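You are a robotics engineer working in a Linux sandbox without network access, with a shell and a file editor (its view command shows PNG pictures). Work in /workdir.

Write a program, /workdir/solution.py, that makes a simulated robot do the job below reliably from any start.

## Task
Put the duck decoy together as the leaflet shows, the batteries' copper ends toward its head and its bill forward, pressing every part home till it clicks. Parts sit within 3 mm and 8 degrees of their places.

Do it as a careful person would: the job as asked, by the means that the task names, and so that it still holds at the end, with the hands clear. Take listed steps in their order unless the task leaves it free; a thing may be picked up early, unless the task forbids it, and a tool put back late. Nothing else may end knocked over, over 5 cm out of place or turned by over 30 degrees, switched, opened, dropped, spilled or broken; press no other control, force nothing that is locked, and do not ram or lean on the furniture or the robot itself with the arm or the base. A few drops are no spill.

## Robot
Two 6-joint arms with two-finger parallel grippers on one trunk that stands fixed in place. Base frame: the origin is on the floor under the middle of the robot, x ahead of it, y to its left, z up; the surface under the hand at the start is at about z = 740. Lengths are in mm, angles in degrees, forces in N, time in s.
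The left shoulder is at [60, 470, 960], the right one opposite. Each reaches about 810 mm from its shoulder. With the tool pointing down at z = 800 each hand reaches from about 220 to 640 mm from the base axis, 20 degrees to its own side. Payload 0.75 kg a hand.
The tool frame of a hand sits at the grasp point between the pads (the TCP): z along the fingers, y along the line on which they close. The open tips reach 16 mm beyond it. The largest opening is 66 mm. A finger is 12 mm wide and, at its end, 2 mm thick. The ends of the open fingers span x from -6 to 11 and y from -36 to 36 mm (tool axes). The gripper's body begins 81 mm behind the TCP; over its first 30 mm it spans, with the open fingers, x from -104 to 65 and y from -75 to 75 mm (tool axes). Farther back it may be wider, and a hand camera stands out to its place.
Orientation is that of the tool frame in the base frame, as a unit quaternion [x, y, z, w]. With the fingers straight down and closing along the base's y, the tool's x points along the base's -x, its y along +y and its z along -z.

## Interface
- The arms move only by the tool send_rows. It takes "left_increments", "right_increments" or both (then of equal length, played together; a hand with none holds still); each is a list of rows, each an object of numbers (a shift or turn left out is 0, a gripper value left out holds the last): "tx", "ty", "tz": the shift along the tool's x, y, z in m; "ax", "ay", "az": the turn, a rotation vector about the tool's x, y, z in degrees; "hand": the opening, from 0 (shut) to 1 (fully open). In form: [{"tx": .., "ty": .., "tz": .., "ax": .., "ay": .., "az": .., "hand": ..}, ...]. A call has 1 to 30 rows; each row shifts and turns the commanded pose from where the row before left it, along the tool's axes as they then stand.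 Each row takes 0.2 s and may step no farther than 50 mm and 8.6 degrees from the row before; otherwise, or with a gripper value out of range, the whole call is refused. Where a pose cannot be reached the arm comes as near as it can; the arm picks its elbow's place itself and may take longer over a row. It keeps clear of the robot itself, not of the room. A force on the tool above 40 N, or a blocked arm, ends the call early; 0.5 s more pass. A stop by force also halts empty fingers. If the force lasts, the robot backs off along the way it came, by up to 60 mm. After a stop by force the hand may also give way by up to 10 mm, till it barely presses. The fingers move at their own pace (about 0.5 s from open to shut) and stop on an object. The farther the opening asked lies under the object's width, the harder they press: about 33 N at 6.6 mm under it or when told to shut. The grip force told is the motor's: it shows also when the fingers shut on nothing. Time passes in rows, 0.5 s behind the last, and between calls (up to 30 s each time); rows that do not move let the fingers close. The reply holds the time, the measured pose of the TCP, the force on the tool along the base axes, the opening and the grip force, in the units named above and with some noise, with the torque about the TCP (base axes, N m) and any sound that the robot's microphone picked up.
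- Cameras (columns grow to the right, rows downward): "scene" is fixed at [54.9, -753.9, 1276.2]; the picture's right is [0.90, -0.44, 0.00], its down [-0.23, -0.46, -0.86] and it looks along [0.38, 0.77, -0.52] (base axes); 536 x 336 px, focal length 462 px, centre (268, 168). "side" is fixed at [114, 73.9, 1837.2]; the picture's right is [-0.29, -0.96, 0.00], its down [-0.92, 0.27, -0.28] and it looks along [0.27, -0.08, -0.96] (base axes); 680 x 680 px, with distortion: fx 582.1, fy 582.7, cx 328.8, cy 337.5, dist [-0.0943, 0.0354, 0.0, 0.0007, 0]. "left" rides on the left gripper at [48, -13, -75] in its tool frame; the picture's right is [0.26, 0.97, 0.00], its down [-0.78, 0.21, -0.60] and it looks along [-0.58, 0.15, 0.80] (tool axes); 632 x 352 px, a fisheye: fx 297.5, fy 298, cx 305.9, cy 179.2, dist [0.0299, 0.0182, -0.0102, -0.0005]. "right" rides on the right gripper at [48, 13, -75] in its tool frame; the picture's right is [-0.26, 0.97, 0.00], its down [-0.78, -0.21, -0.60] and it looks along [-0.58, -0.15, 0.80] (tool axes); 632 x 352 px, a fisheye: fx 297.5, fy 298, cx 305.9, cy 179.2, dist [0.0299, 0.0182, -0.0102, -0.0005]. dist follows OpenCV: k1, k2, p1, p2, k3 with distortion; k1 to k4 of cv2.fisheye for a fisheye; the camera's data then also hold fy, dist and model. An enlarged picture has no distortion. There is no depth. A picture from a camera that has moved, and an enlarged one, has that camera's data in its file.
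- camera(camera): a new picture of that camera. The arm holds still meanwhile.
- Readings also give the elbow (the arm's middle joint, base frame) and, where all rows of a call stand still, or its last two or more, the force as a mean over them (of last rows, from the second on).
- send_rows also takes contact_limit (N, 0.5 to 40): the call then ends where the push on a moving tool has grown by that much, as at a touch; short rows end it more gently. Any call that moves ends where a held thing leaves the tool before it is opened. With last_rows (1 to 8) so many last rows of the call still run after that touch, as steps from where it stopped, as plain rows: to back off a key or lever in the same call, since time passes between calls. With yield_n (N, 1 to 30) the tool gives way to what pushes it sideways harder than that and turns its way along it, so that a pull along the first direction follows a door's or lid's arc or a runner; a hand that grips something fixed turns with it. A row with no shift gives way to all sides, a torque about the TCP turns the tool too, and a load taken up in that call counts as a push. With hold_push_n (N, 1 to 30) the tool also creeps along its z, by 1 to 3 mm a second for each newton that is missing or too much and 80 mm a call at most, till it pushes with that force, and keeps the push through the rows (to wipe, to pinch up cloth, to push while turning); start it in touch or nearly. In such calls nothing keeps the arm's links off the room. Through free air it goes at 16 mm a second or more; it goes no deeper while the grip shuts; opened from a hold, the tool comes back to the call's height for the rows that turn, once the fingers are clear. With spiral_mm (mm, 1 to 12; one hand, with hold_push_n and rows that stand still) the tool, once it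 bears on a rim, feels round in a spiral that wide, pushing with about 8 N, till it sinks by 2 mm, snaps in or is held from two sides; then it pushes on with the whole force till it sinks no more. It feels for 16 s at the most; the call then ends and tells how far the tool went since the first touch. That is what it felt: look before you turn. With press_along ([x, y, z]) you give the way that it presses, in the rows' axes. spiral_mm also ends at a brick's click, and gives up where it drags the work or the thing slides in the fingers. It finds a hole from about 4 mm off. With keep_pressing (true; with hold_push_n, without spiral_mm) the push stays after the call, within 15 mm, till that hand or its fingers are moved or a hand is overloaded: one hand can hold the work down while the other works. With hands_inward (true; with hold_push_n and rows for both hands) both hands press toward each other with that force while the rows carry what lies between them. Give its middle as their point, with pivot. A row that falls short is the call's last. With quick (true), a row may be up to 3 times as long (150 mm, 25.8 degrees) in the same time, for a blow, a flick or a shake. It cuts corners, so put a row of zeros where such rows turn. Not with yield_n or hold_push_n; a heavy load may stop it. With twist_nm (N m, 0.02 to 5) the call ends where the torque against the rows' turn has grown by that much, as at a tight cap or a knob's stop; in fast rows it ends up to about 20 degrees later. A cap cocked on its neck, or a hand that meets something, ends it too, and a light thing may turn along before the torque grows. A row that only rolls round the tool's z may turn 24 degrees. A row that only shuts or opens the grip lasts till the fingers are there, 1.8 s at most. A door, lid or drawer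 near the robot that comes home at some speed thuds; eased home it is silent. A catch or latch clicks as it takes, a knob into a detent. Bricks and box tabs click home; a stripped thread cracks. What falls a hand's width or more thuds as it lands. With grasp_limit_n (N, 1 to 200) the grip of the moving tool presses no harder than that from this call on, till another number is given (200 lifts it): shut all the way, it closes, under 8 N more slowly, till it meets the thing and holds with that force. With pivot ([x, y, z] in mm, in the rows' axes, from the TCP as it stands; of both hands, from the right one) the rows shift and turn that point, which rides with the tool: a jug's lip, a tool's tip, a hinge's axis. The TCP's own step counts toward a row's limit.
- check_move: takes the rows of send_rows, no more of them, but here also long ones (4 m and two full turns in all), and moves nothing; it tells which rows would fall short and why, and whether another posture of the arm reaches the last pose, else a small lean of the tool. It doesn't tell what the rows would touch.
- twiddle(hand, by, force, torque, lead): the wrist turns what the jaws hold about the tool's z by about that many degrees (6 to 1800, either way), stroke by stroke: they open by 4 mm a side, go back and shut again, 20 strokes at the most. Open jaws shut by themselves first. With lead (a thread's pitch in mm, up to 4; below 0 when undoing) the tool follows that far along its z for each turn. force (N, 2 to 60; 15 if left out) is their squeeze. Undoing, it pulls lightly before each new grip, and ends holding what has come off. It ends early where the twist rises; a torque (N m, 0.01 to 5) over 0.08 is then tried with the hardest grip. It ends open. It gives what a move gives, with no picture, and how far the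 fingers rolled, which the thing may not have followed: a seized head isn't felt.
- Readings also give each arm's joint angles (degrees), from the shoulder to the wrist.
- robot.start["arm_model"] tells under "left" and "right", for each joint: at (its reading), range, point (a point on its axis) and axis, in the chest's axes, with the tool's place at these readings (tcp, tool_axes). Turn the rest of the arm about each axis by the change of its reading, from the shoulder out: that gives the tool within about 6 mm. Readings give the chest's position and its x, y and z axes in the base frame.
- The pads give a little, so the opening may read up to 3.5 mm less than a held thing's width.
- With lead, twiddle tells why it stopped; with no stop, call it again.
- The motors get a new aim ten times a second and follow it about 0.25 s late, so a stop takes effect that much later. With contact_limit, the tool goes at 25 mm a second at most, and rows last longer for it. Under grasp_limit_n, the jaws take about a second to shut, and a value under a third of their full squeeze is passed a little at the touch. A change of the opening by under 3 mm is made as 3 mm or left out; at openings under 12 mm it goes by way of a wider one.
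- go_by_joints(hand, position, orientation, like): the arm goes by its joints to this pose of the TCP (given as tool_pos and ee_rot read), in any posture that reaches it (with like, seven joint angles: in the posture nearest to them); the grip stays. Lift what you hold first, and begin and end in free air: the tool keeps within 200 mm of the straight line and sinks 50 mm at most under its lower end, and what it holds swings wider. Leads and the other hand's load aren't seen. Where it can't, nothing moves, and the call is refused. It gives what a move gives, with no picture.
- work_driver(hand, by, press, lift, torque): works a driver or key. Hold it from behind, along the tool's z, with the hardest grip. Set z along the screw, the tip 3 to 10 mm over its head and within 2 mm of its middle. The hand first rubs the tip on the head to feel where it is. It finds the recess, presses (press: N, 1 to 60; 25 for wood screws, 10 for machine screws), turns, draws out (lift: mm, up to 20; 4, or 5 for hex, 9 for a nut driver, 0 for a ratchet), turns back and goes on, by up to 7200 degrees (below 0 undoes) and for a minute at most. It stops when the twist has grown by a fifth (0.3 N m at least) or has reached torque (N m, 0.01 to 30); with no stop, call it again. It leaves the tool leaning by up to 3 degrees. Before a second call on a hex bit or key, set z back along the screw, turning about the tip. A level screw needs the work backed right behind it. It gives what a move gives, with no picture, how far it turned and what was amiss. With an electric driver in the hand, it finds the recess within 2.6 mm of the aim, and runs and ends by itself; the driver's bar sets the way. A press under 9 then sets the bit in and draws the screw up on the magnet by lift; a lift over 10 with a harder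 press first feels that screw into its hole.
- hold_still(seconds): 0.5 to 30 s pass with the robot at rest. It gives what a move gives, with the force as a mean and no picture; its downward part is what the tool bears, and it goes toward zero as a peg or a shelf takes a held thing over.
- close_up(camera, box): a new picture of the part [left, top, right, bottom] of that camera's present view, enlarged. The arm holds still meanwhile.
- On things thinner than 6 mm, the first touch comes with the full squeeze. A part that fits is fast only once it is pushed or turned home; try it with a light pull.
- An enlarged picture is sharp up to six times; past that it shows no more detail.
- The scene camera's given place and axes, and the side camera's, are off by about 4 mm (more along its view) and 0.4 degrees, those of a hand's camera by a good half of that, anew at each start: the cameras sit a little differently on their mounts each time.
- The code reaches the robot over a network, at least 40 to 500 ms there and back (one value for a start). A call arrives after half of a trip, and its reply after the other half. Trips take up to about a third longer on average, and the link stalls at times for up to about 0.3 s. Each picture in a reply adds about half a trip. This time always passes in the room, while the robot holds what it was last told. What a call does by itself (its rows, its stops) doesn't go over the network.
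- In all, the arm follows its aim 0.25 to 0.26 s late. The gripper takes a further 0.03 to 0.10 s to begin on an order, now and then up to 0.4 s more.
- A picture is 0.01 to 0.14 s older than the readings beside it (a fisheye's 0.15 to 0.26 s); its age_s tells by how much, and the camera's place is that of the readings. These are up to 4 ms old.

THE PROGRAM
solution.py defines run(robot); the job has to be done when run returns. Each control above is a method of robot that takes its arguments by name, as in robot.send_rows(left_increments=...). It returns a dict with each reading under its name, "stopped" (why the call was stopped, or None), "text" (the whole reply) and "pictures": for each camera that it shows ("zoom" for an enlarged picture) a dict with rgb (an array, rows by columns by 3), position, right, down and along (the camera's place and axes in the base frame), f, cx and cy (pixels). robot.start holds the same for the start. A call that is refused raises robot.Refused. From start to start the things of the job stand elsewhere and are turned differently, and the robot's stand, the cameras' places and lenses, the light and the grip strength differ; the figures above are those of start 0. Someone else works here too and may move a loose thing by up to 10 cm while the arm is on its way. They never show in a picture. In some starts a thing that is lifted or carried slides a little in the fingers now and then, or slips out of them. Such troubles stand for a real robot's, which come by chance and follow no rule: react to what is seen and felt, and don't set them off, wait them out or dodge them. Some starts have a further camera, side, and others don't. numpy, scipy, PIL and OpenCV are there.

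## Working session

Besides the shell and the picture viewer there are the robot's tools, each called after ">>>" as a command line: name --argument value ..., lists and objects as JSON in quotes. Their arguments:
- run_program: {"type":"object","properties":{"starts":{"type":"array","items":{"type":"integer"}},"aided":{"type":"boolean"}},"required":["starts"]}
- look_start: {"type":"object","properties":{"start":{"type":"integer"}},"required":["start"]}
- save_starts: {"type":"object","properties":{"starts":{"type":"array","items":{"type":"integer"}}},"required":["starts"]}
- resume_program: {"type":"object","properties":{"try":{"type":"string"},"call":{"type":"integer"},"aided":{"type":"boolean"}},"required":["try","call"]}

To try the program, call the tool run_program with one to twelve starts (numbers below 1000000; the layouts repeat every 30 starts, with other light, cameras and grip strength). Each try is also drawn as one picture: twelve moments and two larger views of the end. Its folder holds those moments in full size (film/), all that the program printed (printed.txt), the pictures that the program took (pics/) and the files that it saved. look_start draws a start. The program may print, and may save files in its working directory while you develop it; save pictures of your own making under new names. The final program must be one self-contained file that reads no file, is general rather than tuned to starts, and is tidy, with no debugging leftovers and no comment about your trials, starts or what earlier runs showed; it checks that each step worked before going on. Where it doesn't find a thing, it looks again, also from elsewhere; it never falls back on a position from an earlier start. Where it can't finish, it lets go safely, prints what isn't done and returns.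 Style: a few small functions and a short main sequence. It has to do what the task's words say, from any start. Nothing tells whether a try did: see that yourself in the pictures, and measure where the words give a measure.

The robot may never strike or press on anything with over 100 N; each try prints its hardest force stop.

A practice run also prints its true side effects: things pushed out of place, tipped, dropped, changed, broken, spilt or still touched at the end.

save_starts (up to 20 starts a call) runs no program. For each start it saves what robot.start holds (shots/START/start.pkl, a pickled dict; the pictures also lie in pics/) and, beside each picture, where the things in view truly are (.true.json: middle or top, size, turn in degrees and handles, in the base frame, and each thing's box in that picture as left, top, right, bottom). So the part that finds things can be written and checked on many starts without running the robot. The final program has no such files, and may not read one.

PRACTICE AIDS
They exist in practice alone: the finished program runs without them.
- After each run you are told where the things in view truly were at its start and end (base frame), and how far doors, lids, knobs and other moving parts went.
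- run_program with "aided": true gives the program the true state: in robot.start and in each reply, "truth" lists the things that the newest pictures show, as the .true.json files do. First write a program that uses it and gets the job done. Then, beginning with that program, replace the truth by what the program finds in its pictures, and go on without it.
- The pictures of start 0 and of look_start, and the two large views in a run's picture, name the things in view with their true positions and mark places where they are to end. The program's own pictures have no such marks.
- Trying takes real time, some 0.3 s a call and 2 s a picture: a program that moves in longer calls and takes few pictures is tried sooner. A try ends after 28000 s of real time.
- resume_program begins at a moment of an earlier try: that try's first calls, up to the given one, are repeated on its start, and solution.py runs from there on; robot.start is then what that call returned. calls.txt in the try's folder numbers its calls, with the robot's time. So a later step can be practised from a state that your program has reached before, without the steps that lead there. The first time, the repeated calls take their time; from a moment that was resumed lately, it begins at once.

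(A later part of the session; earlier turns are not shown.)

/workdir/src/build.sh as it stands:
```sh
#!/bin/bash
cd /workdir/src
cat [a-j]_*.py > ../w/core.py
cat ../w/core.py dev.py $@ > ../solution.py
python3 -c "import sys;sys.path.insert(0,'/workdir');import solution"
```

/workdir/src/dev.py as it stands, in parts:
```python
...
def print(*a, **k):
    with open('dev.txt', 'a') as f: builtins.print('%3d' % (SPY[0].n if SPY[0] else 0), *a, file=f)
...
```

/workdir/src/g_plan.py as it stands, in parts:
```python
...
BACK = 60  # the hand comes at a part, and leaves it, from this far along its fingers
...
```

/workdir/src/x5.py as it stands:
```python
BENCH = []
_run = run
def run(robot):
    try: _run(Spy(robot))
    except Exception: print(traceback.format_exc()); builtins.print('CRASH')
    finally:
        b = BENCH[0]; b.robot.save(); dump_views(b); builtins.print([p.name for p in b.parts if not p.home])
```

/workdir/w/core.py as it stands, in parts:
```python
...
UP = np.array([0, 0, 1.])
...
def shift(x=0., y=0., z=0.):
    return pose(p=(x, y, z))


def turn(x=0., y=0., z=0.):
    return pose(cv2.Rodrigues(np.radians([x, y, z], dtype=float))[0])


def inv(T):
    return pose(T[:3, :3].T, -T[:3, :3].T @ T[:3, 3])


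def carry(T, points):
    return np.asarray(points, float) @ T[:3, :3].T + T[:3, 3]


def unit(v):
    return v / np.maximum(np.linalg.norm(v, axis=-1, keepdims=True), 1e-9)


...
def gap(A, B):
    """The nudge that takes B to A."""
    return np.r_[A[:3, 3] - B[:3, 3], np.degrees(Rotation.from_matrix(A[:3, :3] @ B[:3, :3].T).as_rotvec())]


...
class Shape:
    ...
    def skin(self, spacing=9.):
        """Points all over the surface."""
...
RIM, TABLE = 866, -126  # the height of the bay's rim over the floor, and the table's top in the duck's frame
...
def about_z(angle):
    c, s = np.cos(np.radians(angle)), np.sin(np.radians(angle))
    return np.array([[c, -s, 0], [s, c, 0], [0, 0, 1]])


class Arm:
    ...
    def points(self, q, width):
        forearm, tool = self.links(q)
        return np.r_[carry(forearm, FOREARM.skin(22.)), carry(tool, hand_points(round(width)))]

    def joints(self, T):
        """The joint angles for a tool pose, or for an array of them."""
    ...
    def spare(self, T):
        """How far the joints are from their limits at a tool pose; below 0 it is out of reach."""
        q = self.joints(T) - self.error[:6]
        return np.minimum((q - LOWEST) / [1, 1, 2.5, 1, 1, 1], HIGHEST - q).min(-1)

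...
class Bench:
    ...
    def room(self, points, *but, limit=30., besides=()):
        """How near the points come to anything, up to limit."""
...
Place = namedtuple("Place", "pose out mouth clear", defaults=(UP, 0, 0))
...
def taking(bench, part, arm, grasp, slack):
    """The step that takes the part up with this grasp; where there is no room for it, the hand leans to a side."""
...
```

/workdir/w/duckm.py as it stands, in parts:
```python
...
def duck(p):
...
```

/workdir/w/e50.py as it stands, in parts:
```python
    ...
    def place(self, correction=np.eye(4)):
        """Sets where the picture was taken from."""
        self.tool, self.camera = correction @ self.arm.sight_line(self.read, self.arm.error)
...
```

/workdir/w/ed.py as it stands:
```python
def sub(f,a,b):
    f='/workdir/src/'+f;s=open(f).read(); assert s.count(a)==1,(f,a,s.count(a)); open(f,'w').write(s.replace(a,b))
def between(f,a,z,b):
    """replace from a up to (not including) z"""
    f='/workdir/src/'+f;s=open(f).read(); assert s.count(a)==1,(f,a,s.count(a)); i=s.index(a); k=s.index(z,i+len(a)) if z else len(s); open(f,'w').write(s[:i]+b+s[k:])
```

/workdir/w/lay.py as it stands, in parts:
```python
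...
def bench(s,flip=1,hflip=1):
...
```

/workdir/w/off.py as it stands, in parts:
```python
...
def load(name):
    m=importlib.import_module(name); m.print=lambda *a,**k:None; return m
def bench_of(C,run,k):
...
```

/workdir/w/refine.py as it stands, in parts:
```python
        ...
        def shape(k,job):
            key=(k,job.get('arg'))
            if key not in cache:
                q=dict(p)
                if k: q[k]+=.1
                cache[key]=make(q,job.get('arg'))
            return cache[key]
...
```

```bash
cd /workdir/w; cat > t50.py <<'E'
import sys,numpy as np,time
from off import *
C=load('core')
run=sys.argv[1]; k=int(sys.argv[2])
b=bench_of(C,'/workdir/runs/'+run,k); part=b.parts[k]
print(run,part.name,b.duck[:3,3].round(),C.gap(b.leaflet,b.duck)[:3].round())
rng=np.random.default_rng(0)
for x in range(220,-161,-30):
    row=''
    for y in range(210,-211,-30):
        ok=n=0
        for t in range(3):
            T=b.duck@C.shift(x,y,C.TABLE)@C.turn(z=rng.uniform(0,360))@part.rests[0 if t<2 else rng.integers(len(part.rests))]
            part.place=None
            if b.room(C.carry(T,part.shape.skin())+[0,0,3])<0: continue
            part.place=C.Place(T); n+=1
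            ok+=any(C.taking(b,part,a,g,3).arm for g in part.grasps for a in b.arms)
        row+=' %s'%('  -' if not n else '  .' if ok==n else '%d/%d'%(ok,n))
    print('%4d'%x,row,flush=True)
E
(timeout 550 python3 t50.py 050_start144 2 > t50a.txt &); timeout 550 python3 t50.py 050_start146 1 > t50b.txt; sleep 5; cat t50a.txt t50b.txt
```

```text
050_start144 receiver [422.  93. 865.] [ 209.   -2. -125.]
 220    -   -   -   -   -   -   -   -   -   -   -   -   -   -   -
 190    .   .   .   .   .   . 1/3 0/3 0/3 0/3 2/3 1/3   .   .   .
 160    .   .   .   .   .   . 2/3 0/3 0/3 2/3 0/1   -   -   .   .
 130    -   -   .   .   .   . 2/3 1/3 0/3 2/3 0/1   -   -   .   .
 100    -   -   .   .   .   .   -   -   - 0/1   .   -   .   .   .
  70    -   -   -   .   .   -   -   -   -   -   .   .   .   .   .
  40    -   -   -   .   .   -   -   -   -   -   .   .   .   .   .
  10    -   -   -   .   .   -   -   -   -   -   .   .   .   .   .
 -20    .   .   .   .   .   -   -   -   -   -   .   .   .   .   .
 -50    .   .   .   .   .   -   -   -   -   -   .   .   .   .   .
 -80    -   .   .   .   .   .   . 1/3   .   .   .   .   .   .   -
-110    -   -   -   .   .   .   .   .   .   .   .   .   -   .   -
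-140    -   .   .   .   .   .   .   .   .   .   .   .   .   .   -
050_start146 battery [371. 145. 866.] [ 199.  -17. -127.]
 220    .   -   -   -   -   -   -   -   -   -   -   -   -   -   -
 190    .   -   .   -   .   -   -   -   -   -   -   .   -   .   -
 160    -   .   .   .   .   .   .   . 1/3 0/3   .   -   -   .   .
 130    -   .   .   .   .   .   .   . 0/3   .   -   -   -   .   .
 100    -   .   -   .   .   .   -   -   -   .   .   .   .   .   .
  70    -   -   -   -   .   -   -   -   -   .   .   -   -   .   .
  40    -   -   -   -   .   -   -   -   -   -   -   -   -   -   .
  10    .   -   -   -   .   .   -   -   -   -   -   -   -   -   .
 -20    .   .   .   .   .   -   -   -   -   -   .   .   .   .   .
 -50    -   .   .   .   .   .   -   -   -   -   .   .   .   .   .
 -80    -   -   -   .   .   .   . 0/1   .   .   .   .   -   -   -
-110    -   -   -   .   .   . 2/3 1/3 2/3   .   .   .   .   -   -
-140    -   -   .   .   .   . 2/3 0/3 1/3   .   .   .   .   -   -
```

```bash
cd /workdir/w; cat ../src/a_geometry.py | sed -n 1,170p
```

```text
"""Assembles the duck decoy: batteries, receiver, hatch, head and wings, in the leaflet's order.

Things are found by fitting the edges of their shapes to the hand cameras' pictures. The duck, which is screwed down,
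shows each arm's errors. A planner picks grasps, and changes of hand, that bring a part to its seat the right way
round; a part counts as fitted once it has been heard to click. After any trouble it is looked at and planned anew.

Lengths are in mm and angles in degrees. A pose is a 4 x 4 matrix, in the base frame unless it says otherwise.
"""
import re
from collections import namedtuple
from contextlib import suppress
from functools import lru_cache
from itertools import product
from operator import attrgetter

import cv2
import numpy as np
from scipy.linalg import eigvalsh
from scipy.ndimage import gaussian_filter, gaussian_filter1d
from scipy.optimize import least_squares
from scipy.sparse.csgraph import csgraph_from_dense, dijkstra
from scipy.spatial import ConvexHull
from scipy.spatial.transform import Rotation


class Trouble(Exception):
    """A step did not work, and may be tried again."""


class GiveUp(Exception):
    """The job cannot go on."""


# ---------------------------------------------------------------- poses

UP = np.array([0, 0, 1.])


def pose(R=np.eye(3), p=(0, 0, 0)):
    T = np.eye(4)
    T[:3, :3], T[:3, 3] = R, p
    return T


def shift(x=0., y=0., z=0.):
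    return pose(p=(x, y, z))


def turn(x=0., y=0., z=0.):
    return pose(cv2.Rodrigues(np.radians([x, y, z], dtype=float))[0])


def inv(T):
    return pose(T[:3, :3].T, -T[:3, :3].T @ T[:3, 3])


def carry(T, points):
    return np.asarray(points, float) @ T[:3, :3].T + T[:3, 3]


def unit(v):
    return v / np.maximum(np.linalg.norm(v, axis=-1, keepdims=True), 1e-9)


def nudge(T, d):
    """T shifted by d[:3] and turned about its own origin by d[3:], both along the outer axes."""
    return pose(turn(*d[3:])[:3, :3] @ T[:3, :3], T[:3, 3] + d[:3])


def gap(A, B):
    """The nudge that takes B to A."""
    return np.r_[A[:3, 3] - B[:3, 3], np.degrees(Rotation.from_matrix(A[:3, :3] @ B[:3, :3].T).as_rotvec())]


def apart(A, B):
    """Distance and angle between two poses."""
    return np.linalg.norm(gap(A, B).reshape(2, 3), axis=1)


# ---------------------------------------------------------------- shapes

def box(x, y, z):
    return np.array(list(product(x, y, z)), float)


def rect(x, y, z):
    return box(x, y, [z])[[0, 2, 3, 1]]


def ring(axis, centre, a, b=None, n=28):
    """A circle or ellipse round the axis 0, 1 or 2."""
    t = np.linspace(0, 2 * np.pi, n, endpoint=False)
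    return np.roll(np.c_[a * np.cos(t), (b or a) * np.sin(t), 0 * t], axis + 1, axis=1) + centre


def rod(axis, centre, ends, radius):
    return np.vstack([ring(axis, centre + np.eye(3)[axis] * end, radius) for end in ends])


class Solid:
    """A convex body. With a tint, its outline is looked for in pictures."""

    def __init__(self, points, tint=None):
        hull = ConvexHull(points)
        self.points, self.faces, self.tint = hull.points[hull.vertices], hull.points[hull.simplices], tint
        self.planes = np.unique(hull.equations.round(4), axis=0)
        self.low, self.high = hull.min_bound, hull.max_bound

    def hides(self, eye, points, slack):
        a = self.planes[:, :3] @ eye + self.planes[:, 3] + slack
        b = (points - eye) @ self.planes[:, :3].T
        t = -a / np.where(np.abs(b) < 1e-9, 1e-9, b)
        return np.where(b < 0, t, 0).max(1) < np.minimum(np.where(b >= 0, t, 1).min(1), 1)

    def distance(self, points, limit):
        near = points[np.all((points > self.low - limit) & (points < self.high + limit), axis=1)]
        return (near @ self.planes[:, :3].T + self.planes[:, 3]).max(1).min(initial=limit)


class Shape:
    """Convex solids and, for the cameras, closed lines (points, tint) on them."""

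    def __init__(self, solids, lines=()):
        self.solids, self.lines = solids, list(lines)
        self.points = np.vstack([s.points for s in solids])
        self.middle = (self.points.min(0) + self.points.max(0)) / 2
        self.radius = np.linalg.norm(self.points - self.middle, axis=1).max()

    @lru_cache(None)
    def skin(self, spacing=9.):
        """Points all over the surface."""
        found = []
        for face in np.vstack([s.faces for s in self.solids]):
            n = int(np.linalg.norm(face - np.roll(face, 1, 0), axis=1).max() / spacing * 1.5) + 1
            found.append(np.array([(i, j, n - i - j) for i in range(n + 1) for j in range(n + 1 - i)]) @ face / n)
        found = np.vstack(found)
        found = found[np.argsort(-np.linalg.norm(found - self.middle, axis=1))]
        return found[np.unique(np.floor(found / spacing), axis=0, return_index=True)[1]]

    def distance(self, T, points, limit):
        """How near the points come to the shape at pose T, up to limit; below 0 is inside."""
        points = carry(inv(T), points)
        points = points[np.linalg.norm(points - self.middle, axis=1) < self.radius + limit]
        return min(s.distance(points, limit) for s in self.solids) if len(points) else limit

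    def hides(self, T, eye, points, slack=.3):
        eye, points = carry(inv(T), eye), carry(inv(T), points)
        return np.any([s.hides(eye, points, slack) for s in self.solids], axis=0)

    def edges(self, view, T, spacing=5.):
        """Visible edge points (shape's frame), with their outward normals in the picture and their tints."""
        lines, found = list(self.lines), []
        for s in self.solids:
            if s.tint:
                outline = cv2.convexHull(np.float32(view.pixels(carry(T, s.points))), returnPoints=False)
                lines.append((s.points[outline[:, 0]], s.tint))
        for P, tint in lines:
            P = np.vstack([P, P[:1]])
            u = view.pixels(carry(T, P))
            step = np.diff(u, axis=0)
            sense = np.sign(np.sum(u[:-1, 0] * step[:, 1] - u[:-1, 1] * step[:, 0]))
            run = np.r_[0, np.cumsum(np.minimum(np.linalg.norm(step, axis=1), 900))]
            at = np.arange(spacing / 2, run[-1], spacing)
            k = np.searchsorted(run, at) - 1
            X = P[k] + (P[k + 1] - P[k]) * ((at - run[k]) / (run[k + 1] - run[k]))[:, None]
            found.append(np.c_[X, unit(step[k])[:, ::-1] * [sense, -sense], np.tile(tint, (len(k), 1))])
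        found = np.vstack(found)
        found = found[view.shows(carry(T, found[:, :3]))]
        found = found[~self.hides(T, view.eye, carry(T, found[:, :3]))]
        return found[:, :3], found[:, 3:5], found[:, 5:]
```

```bash
cd /workdir/w; cat > e51.py <<'E'
from ed import *
s=open('/workdir/src/g_plan.py').read()
s+='''

def shoving(bench, part):
    """The arm, and its tool's poses, for pushing a lying part with shut fingers to where there is most room over it."""
    middle, skin = (carry(part.place.pose, points) for points in (part.shape.middle, part.shape.skin()))
    best, most = None, bench.room(middle + [90 * UP], part, limit=90) + 5
    for arm in bench.arms * 15000:
        course, heading, slant, yaw, length = bench.random.uniform(0, [360, 360, 80, 360, 70])
        way = about_z(course)[:, 0]
        tip = middle + way * (np.min((skin - middle) @ way) - 9)
        T = shift(*tip[:2], bench.table + 8) @ turn(z=heading) @ turn(y=180 - slant) @ turn(z=yaw) @ shift(z=-16)
        push = [shift(*way * far) @ T for far in np.linspace(0, length + 9, 4)]
        stops = np.array([T @ shift(z=-BACK), T @ shift(z=-25), *push, push[-1] @ shift(z=-BACK)])
        room = bench.room(middle + [way * length + 90 * UP], part, limit=90) if arm.spare(stops).min() > 3 else most
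        if (room > most and bench.room(skin + way * length + 9 * UP, part) > 3
                and all(bench.room(arm.points(q, 0), *[part] * (k > 2), limit=4) > 3
                        for k, q in enumerate(arm.joints(stops)))):
            best, most = (arm, stops), room
    return best
'''
open('/workdir/src/g_plan.py','w').write(s)
E
python3 e51.py; cd ../src; ./build.sh x5.py; cd ../w; cat > t51.py <<'E'
import sys,numpy as np,time
from off import *
C=load('core'); np.set_printoptions(precision=1,suppress=True,linewidth=200)
run=sys.argv[1]; k=int(sys.argv[2])
b=bench_of(C,'/workdir/runs/'+run,k); part=b.parts[k]
print(run,part.name,b.duck[:3,3].round(),C.gap(b.leaflet,b.duck)[:3].round())
rng=np.random.default_rng(0); n=0
while n<int(sys.argv[3]):
    x,y=rng.uniform([-150,-100],[200,70])
    T=b.duck@C.shift(x,y,C.TABLE)@C.turn(z=rng.uniform(0,360))@part.rests[0]
    part.place=None
    if b.room(C.carry(T,part.shape.skin())+[0,0,3])<0: continue
    part.place=C.Place(T); ok=lambda: any(C.taking(b,part,a,g,3).arm for g in part.grasps for a in b.arms)
    if ok(): continue
    n+=1; line='%4d %4d:'%(x,y)
    for t in range(3):
        t0=time.time(); r=C.shoving(b,part)
        if not r: line+=' none %.0fs'%(time.time()-t0); break
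        a,S=r; d=(S[5]-S[2])[:3,3]; w=C.unit(d); d=d-9*w
        part.place=C.Place(C.shift(*d)@part.place.pose); line+=' %s d%s z%s z.w %.1f %.0fs'%(a.name[0],d[:2],S[2][:3,2],S[2][:3,2]@w,time.time()-t0)
        if ok(): line+=' OK'; break
    print(line,flush=True)
E
(timeout 560 python3 t51.py 050_start144 2 14 > t50a.txt &); timeout 560 python3 t51.py 050_start146 1 12 > t50b.txt; sleep 15; cat t50a.txt t50b.txt
```

```text
050_start144 receiver [422.  93. 865.] [ 209.   -2. -125.]
 161  -61: none 5s
 128  -60: none 7s
 182  -21: none 6s
 176  -80: none 5s
 137  -18: none 8s
 115  -12: none 10s
 160  -61: none 5s
 133   -4: none 9s
 185  -37: none 5s
 137  -29: none 7s
 158  -13: none 7s
 151  -57: none 6s
 192    0: none 5s
 -84   14: none 17s
050_start146 battery [371. 145. 866.] [ 199.  -17. -127.]
-144   38: none 15s
-106   14: none 25s
 128  -60: none 10s
-113    6: none 24s
 182  -21: none 7s
-140   22: none 16s
 115  -12: none 16s
 137  -29: none 12s
-146  -37: none 16s
 158  -13: none 11s
 155  -19: none 11s
 132  -16: none 14s
```

```bash
cd /workdir/w; cat > t52.py <<'E'
import sys,numpy as np,time,collections
from off import *
C=load('core'); np.set_printoptions(precision=1,suppress=True,linewidth=200)
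from core import *
import builtins; print=builtins.print
bench=bench_of(C,'/workdir/runs/050_start144',2); part=bench.parts[2]
for x,y in ((158,-13),(161,-61),(185,-37),(-84,14)):
  part.place=C.Place(bench.duck@C.shift(x,y,C.TABLE)@C.turn(z=20)@part.rests[0])
  middle, skin = (carry(part.place.pose, points) for points in (part.shape.middle, part.shape.skin()))
  most=bench.room(middle + [90 * UP], part, limit=90); why=collections.Counter(); print(x,y,'most',most, bench.table, middle)
  for arm in bench.arms * 15000:
        course, heading, slant, yaw, length = bench.random.uniform(0, [360, 360, 80, 360, 70])
        way = about_z(course)[:, 0]
        tip = middle + way * (np.min((skin - middle) @ way) - 9)
        T = shift(*tip[:2], bench.table + 8) @ turn(z=heading) @ turn(y=180 - slant) @ turn(z=yaw) @ shift(z=-16)
        push = [shift(*way * far) @ T for far in np.linspace(0, length + 9, 4)]
        stops = np.array([T @ shift(z=-BACK), T @ shift(z=-25), *push, push[-1] @ shift(z=-BACK)])
        if arm.spare(stops).min()<=3: why['reach']+=1; continue
        room = bench.room(middle + [way * length + 90 * UP], part, limit=90)
        if room<most+5: why['gain']+=1; continue
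        if bench.room(skin + way * length + 9 * UP, part)<=3: why['path']+=1; continue
        r=[bench.room(arm.points(q, 0), *[part] * (k > 2), limit=4) for k, q in enumerate(arm.joints(stops))]
        if min(r)>-3: print(arm.name,np.array(r),T[:3,2],way,'%.0f %.0f'%(length,room))
        why['hit']+=1
  print(why)
E
python3 t52.py 2>&1 | tail -60
```

```text
158 -13 most 17.792559999999995 738.5217882753902 [579.7  78.5 745.3]
Counter({'reach': 28202, 'gain': 893, 'hit': 751, 'path': 154})
161 -61 most 47.316759999999974 738.5217882753902 [582.1  30.5 745.3]
Counter({'reach': 29178, 'gain': 503, 'hit': 189, 'path': 130})
185 -37 most 51.46100000000003 738.5217882753902 [606.4  54.2 745.3]
Counter({'reach': 29332, 'gain': 558, 'hit': 96, 'path': 14})
-84 14 most -10.000000000000057 738.5217882753902 [338.  108.1 745.3]
left [ 4.  -1.7 -0.6 -2.  -0.4 -0.4  4. ] [ 0.1 -0.8 -0.5] [-0.9 -0.5  0. ] 53 -3
left [ 4.   0.1 -1.2  0.   0.   0.   4. ] [ 0.1 -0.8 -0.5] [-1.  -0.2  0. ] 58 1
Counter({'reach': 18394, 'gain': 4686, 'path': 4254, 'hit': 2666})
```

```bash
cd /workdir/w; cat > t53.py <<'E'
import sys,numpy as np,time,collections
from off import *
C=load('core'); np.set_printoptions(precision=1,suppress=True,linewidth=200)
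from core import *
import builtins; print=builtins.print
bench=bench_of(C,'/workdir/runs/'+sys.argv[1],2); part=bench.parts[2]; part.place=None
for x,y,w in ((158,-13,0),(158,-13,34),(158,-40,0),(158,-40,34),(161,-61,0),(161,-61,34),(185,-37,0),(185,-37,34),(125,-20,0),(125,-20,34),(-100,0,0),(-100,0,34)):
  tip=carry(bench.duck,(x,y,TABLE+9)); out=[]
  G=np.array([shift(*tip) @ turn(z=h) @ turn(y=180 - s) @ turn(z=yaw) @ shift(z=-16) for h in range(0,360,8) for s in range(0,90,6) for yaw in range(0,360,15)])
  for arm in bench.arms:
    ok=np.minimum(arm.spare(G),arm.spare(G@shift(z=-BACK)))>0
    for T in G[ok]:
        P=arm.points(arm.joints(T),w); r=bench.room(P,limit=4)
        if r>0: out.append((round(min(r,bench.room(P[P[:,2]>bench.table+20])),1),arm.name[0],T[:3,2].round(1),T[:3,1].round(1)))
  print(x,y,w,len(out),collections.Counter(o[1] for o in out))
  for o in out[::max(1,len(out)//4)]: print('     ',*o)
E
(timeout 560 python3 t53.py 050_start144 > t50a.txt &); timeout 560 python3 t53.py 050_start146 > t50b.txt; sleep 5; cat t50a.txt; grep -v "^  " t50b.txt
```

```text
158 -13 0 2 Counter({'l': 2})
      2.3 l [ 0.  -0.8 -0.6] [ 1.  -0.1  0.2]
      2.9 l [ 0.  -0.8 -0.6] [ 0.9 -0.3  0.4]
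158 -13 34 0 Counter()
158 -40 0 0 Counter()
158 -40 34 0 Counter()
161 -61 0 12 Counter({'r': 12})
      4.0 r [ 0.4  0.5 -0.7] [0.1 0.8 0.6]
      3.5 r [ 0.4  0.5 -0.7] [0.7 0.4 0.6]
      4.0 r [ 0.4  0.5 -0.7] [ 0.9 -0.3  0.3]
      2.0 r [ 0.4  0.6 -0.7] [0.1 0.7 0.7]
161 -61 34 2 Counter({'r': 2})
      1.4 r [ 0.4  0.5 -0.7] [ 0.9 -0.3  0.3]
      0.2 r [ 0.4  0.6 -0.7] [-0.9  0.4 -0.2]
185 -37 0 0 Counter()
185 -37 34 0 Counter()
125 -20 0 0 Counter()
125 -20 34 0 Counter()
-100 0 0 98 Counter({'l': 65, 'r': 33})
      3.8 r [ 0.7  0.3 -0.7] [-0.   0.9  0.4]
      4.0 r [ 0.3  0.8 -0.6] [-0.5  0.6  0.6]
      2.4 l [ 0.5  0.6 -0.6] [-0.8  0.5 -0.2]
      3.0 l [ 0.2 -0.8 -0.6] [1.  0.3 0. ]
      3.9 l [ 0.6 -0.5 -0.7] [ 0.3  0.9 -0.4]
-100 0 34 23 Counter({'l': 16, 'r': 7})
      1.1 r [ 0.5  0.4 -0.7] [-0.5  0.9  0.2]
      3.0 r [ 0.5  0.6 -0.6] [-0.7  0.7  0. ]
      1.2 l [ 0.5  0.6 -0.7] [-0.7  0.7  0. ]
      0.2 l [ 0.4  0.6 -0.7] [-0.7  0.7  0.2]
      0.3 l [ 0.3 -0.7 -0.7] [0.9 0.4 0. ]
158 -13 0 2 Counter({'l': 2})
158 -13 34 0 Counter()
158 -40 0 0 Counter()
158 -40 34 0 Counter()
161 -61 0 11 Counter({'r': 11})
161 -61 34 1 Counter({'r': 1})
185 -37 0 0 Counter()
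185 -37 34 0 Counter()
125 -20 0 0 Counter()
125 -20 34 0 Counter()
-100 0 0 9 Counter({'l': 6, 'r': 3})
-100 0 34 0 Counter()
```

```bash
cd /workdir/w; cat slips.py; python3 slips.py $(ls ../runs | cut -c1-3 | sort -u) 2>&1 | wc -l
```

```text
import sys,glob,pickle,numpy as np,re
for t in sys.argv[1:]:
  for f in sorted(glob.glob(f'/workdir/runs/{t}_start*/log.pkl')):
    L=pickle.load(open(f,'rb'))
    dev=open(f.replace('log.pkl','dev.txt')).read().split('\n')
    for i,d in enumerate(L):
        if 'held thing left' in str(d.get('stopped')):
            side='left' if 'left_increments' in d['args'] else 'right'
            rows=d['args'].get(side+'_increments',[])
            m=re.search(r'row (\d+)',d['stopped']); k=int(m[1]) if m else 0
            r=rows[max(k-2,0)] if rows else {}
            sp=np.linalg.norm([r.get(a,0) for a in('tx','ty','tz')])*5000
            part=[l for l in dev if re.match(r' *\d+ (battery|receiver|hatch|head|wing) \d+',l) and int(l.split()[0])<=d['n']][-1]
            nxt=[l for l in dev if re.match(r' *\d+ (battery|receiver|hatch|head|wing) \d+',l) and int(l.split()[0])>d['n']]
            p=np.array(d[side+'_tool_pos'])
            q=np.array(re.findall(r'\[([^\]]*)\]',nxt[0])[-1].split(),float) if nxt else None
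            print(f.split('/')[3],d['n'],part.split()[1],side,'row',k,'/',len(rows),'v %.0f'%sp,'at',p.round(),'z',__import__('scipy.spatial.transform').spatial.transform.Rotation.from_quat(d[side+'_ee_rot']).as_matrix()[:,2].round(1),'->',q is not None and (q-p).round())
5
```

```bash
cd /workdir/w; cat > sl2.py <<'E'
import sys,glob,pickle,numpy as np,re
np.set_printoptions(precision=0,suppress=True,linewidth=200)
rows_=[]; ntry=0
for f in sorted(glob.glob('/workdir/runs/*_start*/log.pkl')):
    try:
        L=pickle.load(open(f,'rb')); dev=open(f.replace('log.pkl','dev.txt')).read().split('\n'); duck=pickle.load(open(f.replace('log.pkl','views.pkl'),'rb'))['duck'][:3,3]
    except Exception: continue
    ntry+=len(L)>350
    for i,d in enumerate(L):
        if 'held thing left' in str(d.get('stopped')):
            side='left' if 'left_increments' in d['args'] else 'right'
            pl=[l for l in dev if re.match(r' *\d+ (battery|receiver|hatch|head|wing) \d+',l)]
            part=[l for l in pl if int(l.split()[0])<=d['n']]
            if not part: continue
            nxt=[l for l in pl if int(l.split()[0])>d['n']]
            p=np.array(d[side+'_tool_pos'])-duck
            q=np.array(re.findall(r'\[([^\]]*)\]',nxt[0])[-1].split(),float)-duck if nxt else None
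            rows_.append((f.split('/')[3],d['n'],part[-1].split()[1],p,q))
print(ntry,len(rows_))
for r in sorted(rows_,key=lambda r:abs(r[3][1])): print(*r)
E
python3 sl2.py | head -75
```

```text
127 58
049_start130 319 receiver [-60.  -2.  16.] [-56.  -1. -14.]
039_start93 212 receiver [-50.   2.  51.] [-58.   2. -19.]
037_start70 299 receiver [-55.  -6.  56.] [-56.  -2. -14.]
032_start0 601 battery [-52.   9.  16.] [-57.  -1. -10.]
050_start144 282 receiver [155.  13.  68.] None
025_start2 195 hatch [ 23.  25. 104.] None
045_start114 285 hatch [47. 84. 84.] [  65.  147. -120.]
032_start6 338 hatch [22. 94. 75.] [-1.  5.  5.]
028_start8 89 battery [-102.  -99.  -41.] [ -77.  -49. -113.]
038_start87 209 receiver [  63. -108.   76.] [ 161. -290. -116.]
033_start52 95 battery [  -2. -120.  -33.] [  -5. -112. -114.]
034_start64 272 hatch [ 44. 128.  56.] [  56.  177. -121.]
033_start25 335 head [  12. -130.  111.] [ 123. -336.  -99.]
038_start80 297 receiver [ -11. -132.  105.] None
026_start12 136 battery [ -92. -138.  -53.] [-521.  -94. -866.]
038_start87 94 battery [  14. -139.  -48.] [  -6. -144. -114.]
026_start10 254 head [  34. -140.  102.] [-427.  -98. -865.]
050_start144 199 battery [ -32. -147.   23.] [   8. -283. -114.]
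036_start73 367 head [  37. -153.   18.] [  34.  -90. -108.]
033_start52 301 hatch [ 47. 162. -65.] [  44.  140. -121.]
050_start145 325 hatch [  7. 166. -37.] [  17.  164. -121.]
038_start82 256 hatch [ 51. 170. -47.] [  50.  153. -121.]
026_start12 75 battery [ -28. -170.  139.] [-522.  -94. -866.]
044_start108 278 hatch [ 68. 177.  42.] [  75.  249. -119.]
026_start10 287 head [ 52. 179. -44.] [-428.  -99. -865.]
048_start133 244 receiver [ -24. -189.  -26.] [ -27. -218. -112.]
042_start101 104 battery [  21. -195.   22.] [ -54. -269. -112.]
042_start123 342 head [ 106. -195.   30.] [ 120. -172. -109.]
026_start15 87 battery [  63. -199.   12.] [-415.  158. -867.]
038_start86 410 hatch [ 63. 206. -39.] [  59.  208. -121.]
038_start86 391 hatch [ 63. 213. -37.] [  60.  206. -121.]
045_start117 308 head [   7. -216.  -44.] [  -1. -204. -108.]
048_start133 341 hatch [ 81. 223. -20.] [  95.  234. -122.]
028_start2 77 battery [ -31. -233.  -46.] [ -26. -233. -114.]
034_start66 323 head [ -83. -239.   68.] [107.  -1.   2.]
029_start9 482 receiver [ -40. -245.   92.] [ -75. -189.   90.]
033_start51 116 battery [  16. -248.   52.] [  22. -227. -112.]
042_start98 269 hatch [137. 292.  30.] [ 117.  360. -125.]
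042_start100 122 battery [  28. -302.  -39.] [  47. -286. -114.]
037_start74 250 receiver [152. 305.  70.] [ 163.  268. -113.]
050_start137 177 receiver [214. 310. -65.] [ 216.  323. -117.]
042_start97 293 head [  43. -311.    4.] None
026_start6 88 battery [  44. -316.  -44.] [-435.  -91. -866.]
033_start25 184 battery [  52. -321.  -69.] [  48. -331. -111.]
033_start25 165 battery [  58. -323.  -64.] [  54. -324. -110.]
050_start145 140 battery [  51. -324.  -46.] [  53. -329. -111.]
034_start63 173 receiver [ 48. 330. -35.] [  63.  364. -110.]
036_start73 299 hatch [167. 331. -49.] [ 166.  331. -122.]
029_start10 99 battery [  41. -333.  -76.] [  13. -282. -114.]
042_start98 313 hatch [162. 333. -35.] [ 152.  327. -125.]
044_start103 316 hatch [167. 333. -37.] [ 166.  335. -122.]
044_start108 104 battery [  14. -344.   83.] [  -4. -362. -114.]
042_start100 103 battery [  50. -347.  -63.] [  26. -300. -114.]
042_start123 320 head [  61. -359.  -69.] [  55. -350. -110.]
044_start103 171 battery [ -46. -379.  -43.] [ -46. -381. -113.]
045_start113 352 hatch [244. 385. -43.] [ 251.  385. -121.]
045_start111 383 hatch [ 86. 389. -38.] [  82.  388. -124.]
045_start111 362 hatch [ 86. 390. -59.] [  80.  387. -124.]
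```

```bash
cd /workdir/w; cp ../old/src_049/g_plan.py ../src/g_plan.py; cd ../src; ./build.sh x5.py; cp ../w/core.py ../w/coreA.py; cd ../w; cat > e52.py <<'E'
from ed import *
between('e_bench.py','        """How readily a part that slips at these points would bounce','    def careful','''        """How readily a part that slips at these points is lost: off the table, or out of reach beyond the duck."""
        x, y, z = carry(inv(self.duck), points).T
        scatter = np.maximum(z - TABLE, 1) * (.25 + .45 * np.exp(-(x / 180) ** 4 - (y / 75) ** 4))
        beyond = np.clip((x - 60) / 160, 0, .5) * np.exp(-((y + 15) / 90) ** 2)
        return np.exp(-np.maximum(np.minimum(x + 190, y + 470), 0) / scatter) + beyond + scatter / 1000

''')
E
python3 e52.py; cd ../src; ./build.sh x5.py; cd ../w; cat t42.py
```

```text
from off import *
import cv2
C=load(sys.argv[2]); runs=sorted(glob.glob('/workdir/runs/045_start*'))+sorted(glob.glob('/workdir/runs/044_start*'))
runs=runs[:int(sys.argv[1])]; out=[]
for run in runs:
  for k in range(7):
    try: b=bench_of(C,run,k)
    except Exception as e: continue
    if b is None: continue
    part=b.parts[k]
    if not part.place: continue
    for arm,goal,last in walk(C,b,part):
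        mid=C.carry(arm.held[1],part.shape.middle); pts=lambda w:np.array([C.carry(arm.forward(q),mid) for q in w])
        risk=lambda P:b.hazard(P[1:])@np.linalg.norm(np.diff(P,axis=0),axis=1)
        t=time.process_time()
        try: st=b.free_way(arm,goal)
        except C.Trouble: print('no way'); continue
        t1=time.process_time(); w=b.careful(arm,st); t2=time.process_time()
        A,B=pts(C.strides([arm.q,*st])),pts([arm.q,*w])
        out.append((part.name,last,C.carry(C.inv(b.duck),A),C.carry(C.inv(b.duck),B),risk(A),risk(B),t1-t,t2-t1,b.hazard(B[-1:])[0],b.first))
pickle.dump(out,open(sys.argv[2]+'.pkl','wb'))
names=['battery','receiver','head','hatch','wing']; S=.55; im=np.full((5*290,1100,3),255,np.uint8)
top=lambda P,k:np.int32(np.c_[330-P[:,1]*S,k*290+160-P[:,0]*S]); sd=lambda P,k:np.int32(np.c_[850+P[:,0]*S*1.3,k*290+190-P[:,2]*S*1.3])
for k,n in enumerate(names):
    o=[x for x in out if x[0]==n]; h=[x for x in o if not x[1]]
    print(n,len(o),'risk %.0f -> %.0f'%(np.mean([x[4] for x in o]),np.mean([x[5] for x in o])),'rows %.0f -> %.0f'%(np.mean([len(x[2]) for x in o]),np.mean([len(x[3]) for x in o])),'t %.1f %.1f max %.1f'%(np.mean([x[6] for x in o]),np.mean([x[7] for x in o]),max(x[7] for x in o)),'handover hazard %.2f n %d'%(np.mean([x[8] for x in h] or [0]),len(h)),'cost %.1f'%np.mean([x[9] for x in o if x[1]]))
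    cv2.polylines(im,[top(np.array([(-200,-475,0),(-200,480,0),(280,480,0),(280,-475,0.)]),k)],True,(0,0,0)); t=np.linspace(0,6.3,40); cv2.polylines(im,[top(np.c_[150*np.cos(t)-5,60*np.sin(t),0*t],k)],True,(0,0,255),2)
    cv2.polylines(im,[sd(np.array([(-200,0,-126),(300,0,-126.)]),k),sd(np.array([(-156,0,-8),(146,0,0),(100,0,-126),(-60,0,-126.),(-156,0,-8)]),k)],False,(0,0,255),2); cv2.putText(im,n,(5,k*290+20),0,.6,(0,0,0))
    for j,c in((2,(190,190,190)),(3,(200,80,0))):
        for x in o: cv2.polylines(im,[top(x[j],k),sd(x[j],k)],False,c,1,cv2.LINE_AA)
cv2.imwrite(sys.argv[2]+'.png',im)
```

```bash
cd /workdir/w; sed -i "s#runs=sorted(glob.glob('/workdir/runs/045_start\*'))+sorted(glob.glob('/workdir/runs/044_start\*'))#runs=sorted(glob.glob('/workdir/runs/050_start*'))+sorted(glob.glob('/workdir/runs/049_start*'))#" t42.py; (timeout 570 python3 t42.py 9 coreA > t50a.txt 2>&1 &); timeout 570 python3 t42.py 9 core > t50b.txt 2>&1; sleep 5; cat t50a.txt t50b.txt
```

```text
battery 32 risk 68 -> 23 rows 36 -> 36 t 0.1 1.0 max 1.4 handover hazard 0.07 n 14 cost 19.4
receiver 25 risk 74 -> 34 rows 33 -> 34 t 0.1 1.0 max 1.5 handover hazard 0.07 n 16 cost 35.2
head 15 risk 103 -> 39 rows 46 -> 46 t 0.1 1.2 max 1.5 handover hazard 0.04 n 7 cost 17.7
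hatch 8 risk 112 -> 36 rows 40 -> 32 t 0.2 1.4 max 2.1 handover hazard 0.00 n 0 cost 3.1
wing 32 risk 40 -> 14 rows 30 -> 29 t 0.2 0.8 max 1.9 handover hazard 0.06 n 16 cost 15.5
```

```bash
cd /workdir/w; sleep 20; cat t50a.txt; ls -la core.png coreA.png; pgrep -af t42
```

```text
battery 32 risk 65 -> 24 rows 35 -> 36 t 0.1 1.0 max 1.5 handover hazard 0.07 n 14 cost 19.4
receiver 27 risk 81 -> 34 rows 36 -> 38 t 0.1 1.1 max 1.8 handover hazard 0.07 n 18 cost 35.2
head 15 risk 64 -> 20 rows 46 -> 44 t 0.1 1.2 max 1.8 handover hazard 0.04 n 7 cost 17.7
hatch 8 risk 111 -> 35 rows 40 -> 31 t 0.2 1.2 max 1.7 handover hazard 0.00 n 0 cost 3.1
wing 32 risk 40 -> 14 rows 31 -> 29 t 0.2 0.9 max 2.1 handover hazard 0.06 n 16 cost 15.5
-rw-r--r-- 1 agent agent 415498 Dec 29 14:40 core.png
-rw-r--r-- 1 agent agent 442803 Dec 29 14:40 coreA.png
```

View /workdir/w/core.png

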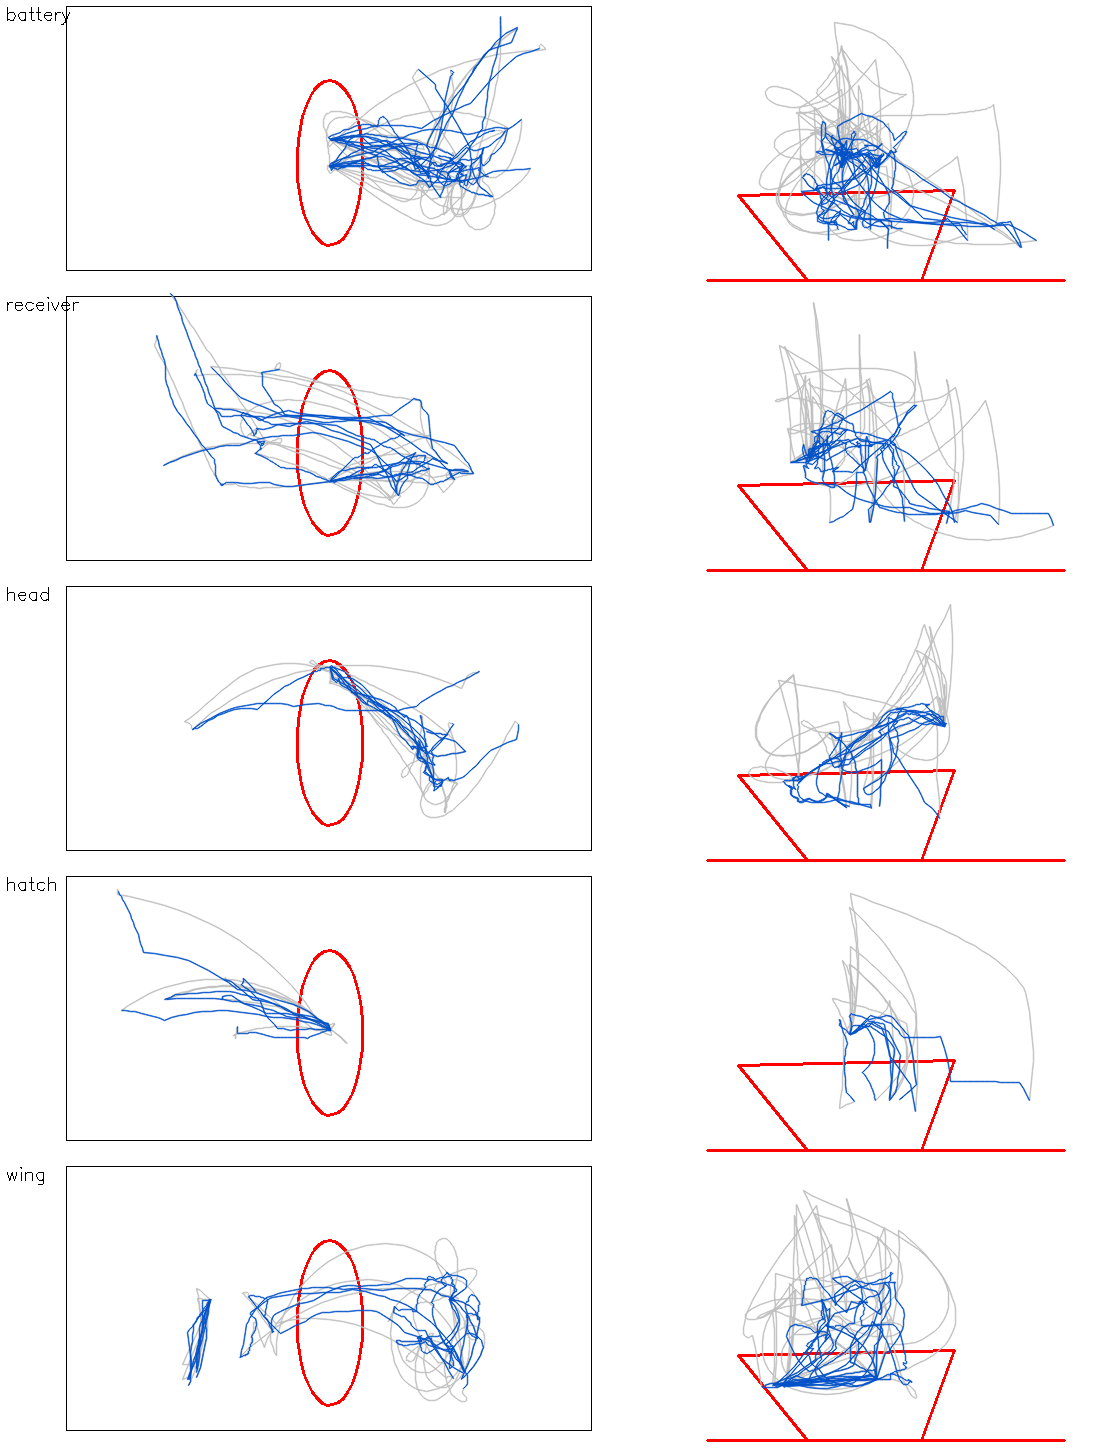

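```bash
cd /workdir; python3 w/sm.py 050 | cut -c1-900; for t in 048 049 050; do echo $t $(cat runs/${t}_start*/dev.txt | grep " second " | awk '{print $(NF-1)}' | sort -n | awk '{a[NR]=$1} END{print NR, a[int(NR*.05)+1], a[int(NR*.1)+1], a[int(NR*.25)+1], a[int(NR/2)]}') caught $(cat runs/${t}_start*/dev.txt | grep -c "caught"); done
```

```text
050_start130  | s0:85 TR50 HL26 I snap>  | s1:140 TR50 HL26 I snap>8  | s2:198 TL26 HR25 HL26 I snap>14  | s3:272 TL47 I poke snap>14  | s4:317 TR35 HL41 I poke snap>20  | s5:392 TL15 I f snap>14  | s6:433 TR15 HL4 HR15 I f f snap>14  | calls 521 real 1391 s robot 1237.4
050_start137  | s0:93 TR26 I snap>  | s1:130 TR26 I snap>  | s2:162 TL25 [178 left arm : held thing left tool; comma] V185 TL25 [192 receiver is not as it was seen before] TL25 HR26 I snap> f  | s3:244 TL47 I f poke snap>26  | s4:304 TR35 HL35 HR15 w17.0/15@351 HL35 HR35 [386 head is not as it was seen before] HR35 HL35 I poke snap>14  | s5:472 TL15 I f snap>20 f  | s6:514 TR15 HL4 HR15 I f snap>8  | calls 597 real 1465 s robot 1276.0
050_start143  | s0:86 TR26 HL26 I snap>  | s1:142 TR50 HL26 I snap>8  | s2:196 TL26 HR14 HL26 I f snap>14  | s3:269 TL47 I f poke snap>20  | s4:318 TR35 HL41 I poke snap>20  | s5:397 TL15 I f snap>20  | s6:435 TR15 HL4 HR15 I snap>26 f  | calls 515 real 1426 s robot 1309.4
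050_start144  | s0:105 TR50 HL26 I snap> pop None 158 poke snap>8  | s1:172 TR50 [179 battery is not where it should be] V183 TR50 HL26 thud stop199 [200 right arm : held thing left tool; comm] V207 TR26 HL26 I snap>8  | s2:267 TL26 HR25 thud stop282 [283 left arm : held thing left tool; comma] V296 [321 no hand can take receiver from where i] V325 [337 no hand can take receiver from where i] V341 [344 no hand can take receiver from where i] V348 [354 no hand can take receiver from where i] V358 [361 no hand can take receiver from where i] V365 [374 no hand can take receiver from where i] V378 [381 no hand can take receiver from where i] V385 [389 no hand can take receiver from where i] V393 [405 no hand can take receiver from where i] V409 [412 no hand can take receiver from where i] V416 [434 no hand can take receiver from where i] V438 [450 no hand can take receiver from where i] V454
050_start145  | s0:94 TR26 I snap>8  | s1:131 TR26 [141 right arm : held thing left tool; comm] V148 TR26 I snap>14  | s2:184 TL26 HR25 HL26 HR14 HL26 I f poke snap>8  | s3:313 TL47 [326 left arm : held thing left tool; comma] V333 TL47 I f poke snap>20  | s4:389 TR35 HL41 HR35 I poke snap>14  | s5:482 TL15 I snap>20 f  | s6:519 TR15 HL4 HR15 [562 wing is not as it was seen before] HR15 I snap> f  | calls 616 real 1609 s robot 1474.4
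050_start146  | s0:88 TR26 HL26 I snap>  | s1:143 TR50 HL26 I snap>8  | s2:200 TL26 HR14 HL26 I snap>8  | s3:272 TL47 I poke snap>14  | s4:318 TR35 HL41 I poke snap>20  | s5:395 TL15 I f snap>20  | s6:434 TL15 HR4 HL15 I f snap>20  | calls 514 real 1315 s robot 1172.7
050_start147  | s0:94 TR26 HL26 I snap>8  | s1:150 TR26 I snap>8  | s2:189 TL25 HR26 HL14 HR26 I poke [288 receiver is not as it was seen before] TL26 I poke [324 receiver is not as it was seen before] TL26 I snap>14  | s3:356 TL47 I f snap>14  | s4:391 TR35 HL41 I poke snap>20  | s5:463 TL15 I f snap>8  | s6:501 TR15 HL4 HR15 I f snap>14  | calls 581 real 1535 s robot 1403.6
050_start148  | s0:99 TR26 [107 battery is not as it was seen before] TL26 [114 battery is not where it should be] V120 TR50 HL26 I snap>  | s1:180 TL26 HR26 HL26 I snap>8  | s2:252 TL26 HR25 HL26 HR25 HL26 I snap>14  | s3:364 TL47 I snap>8  | s4:399 TL35 I f poke snap>38  | s5:451 TL15 I f snap>20  | s6:494 TL15 HR4 HL15 I f snap>20  | calls 569 real 1367 s robot 1221.1
048 67 0.58 0.60 0.69 0.72 caught 10
049 67 0.57 0.59 0.68 0.73 caught 9
050 53 0.64 0.68 0.70 0.83 caught 0
```

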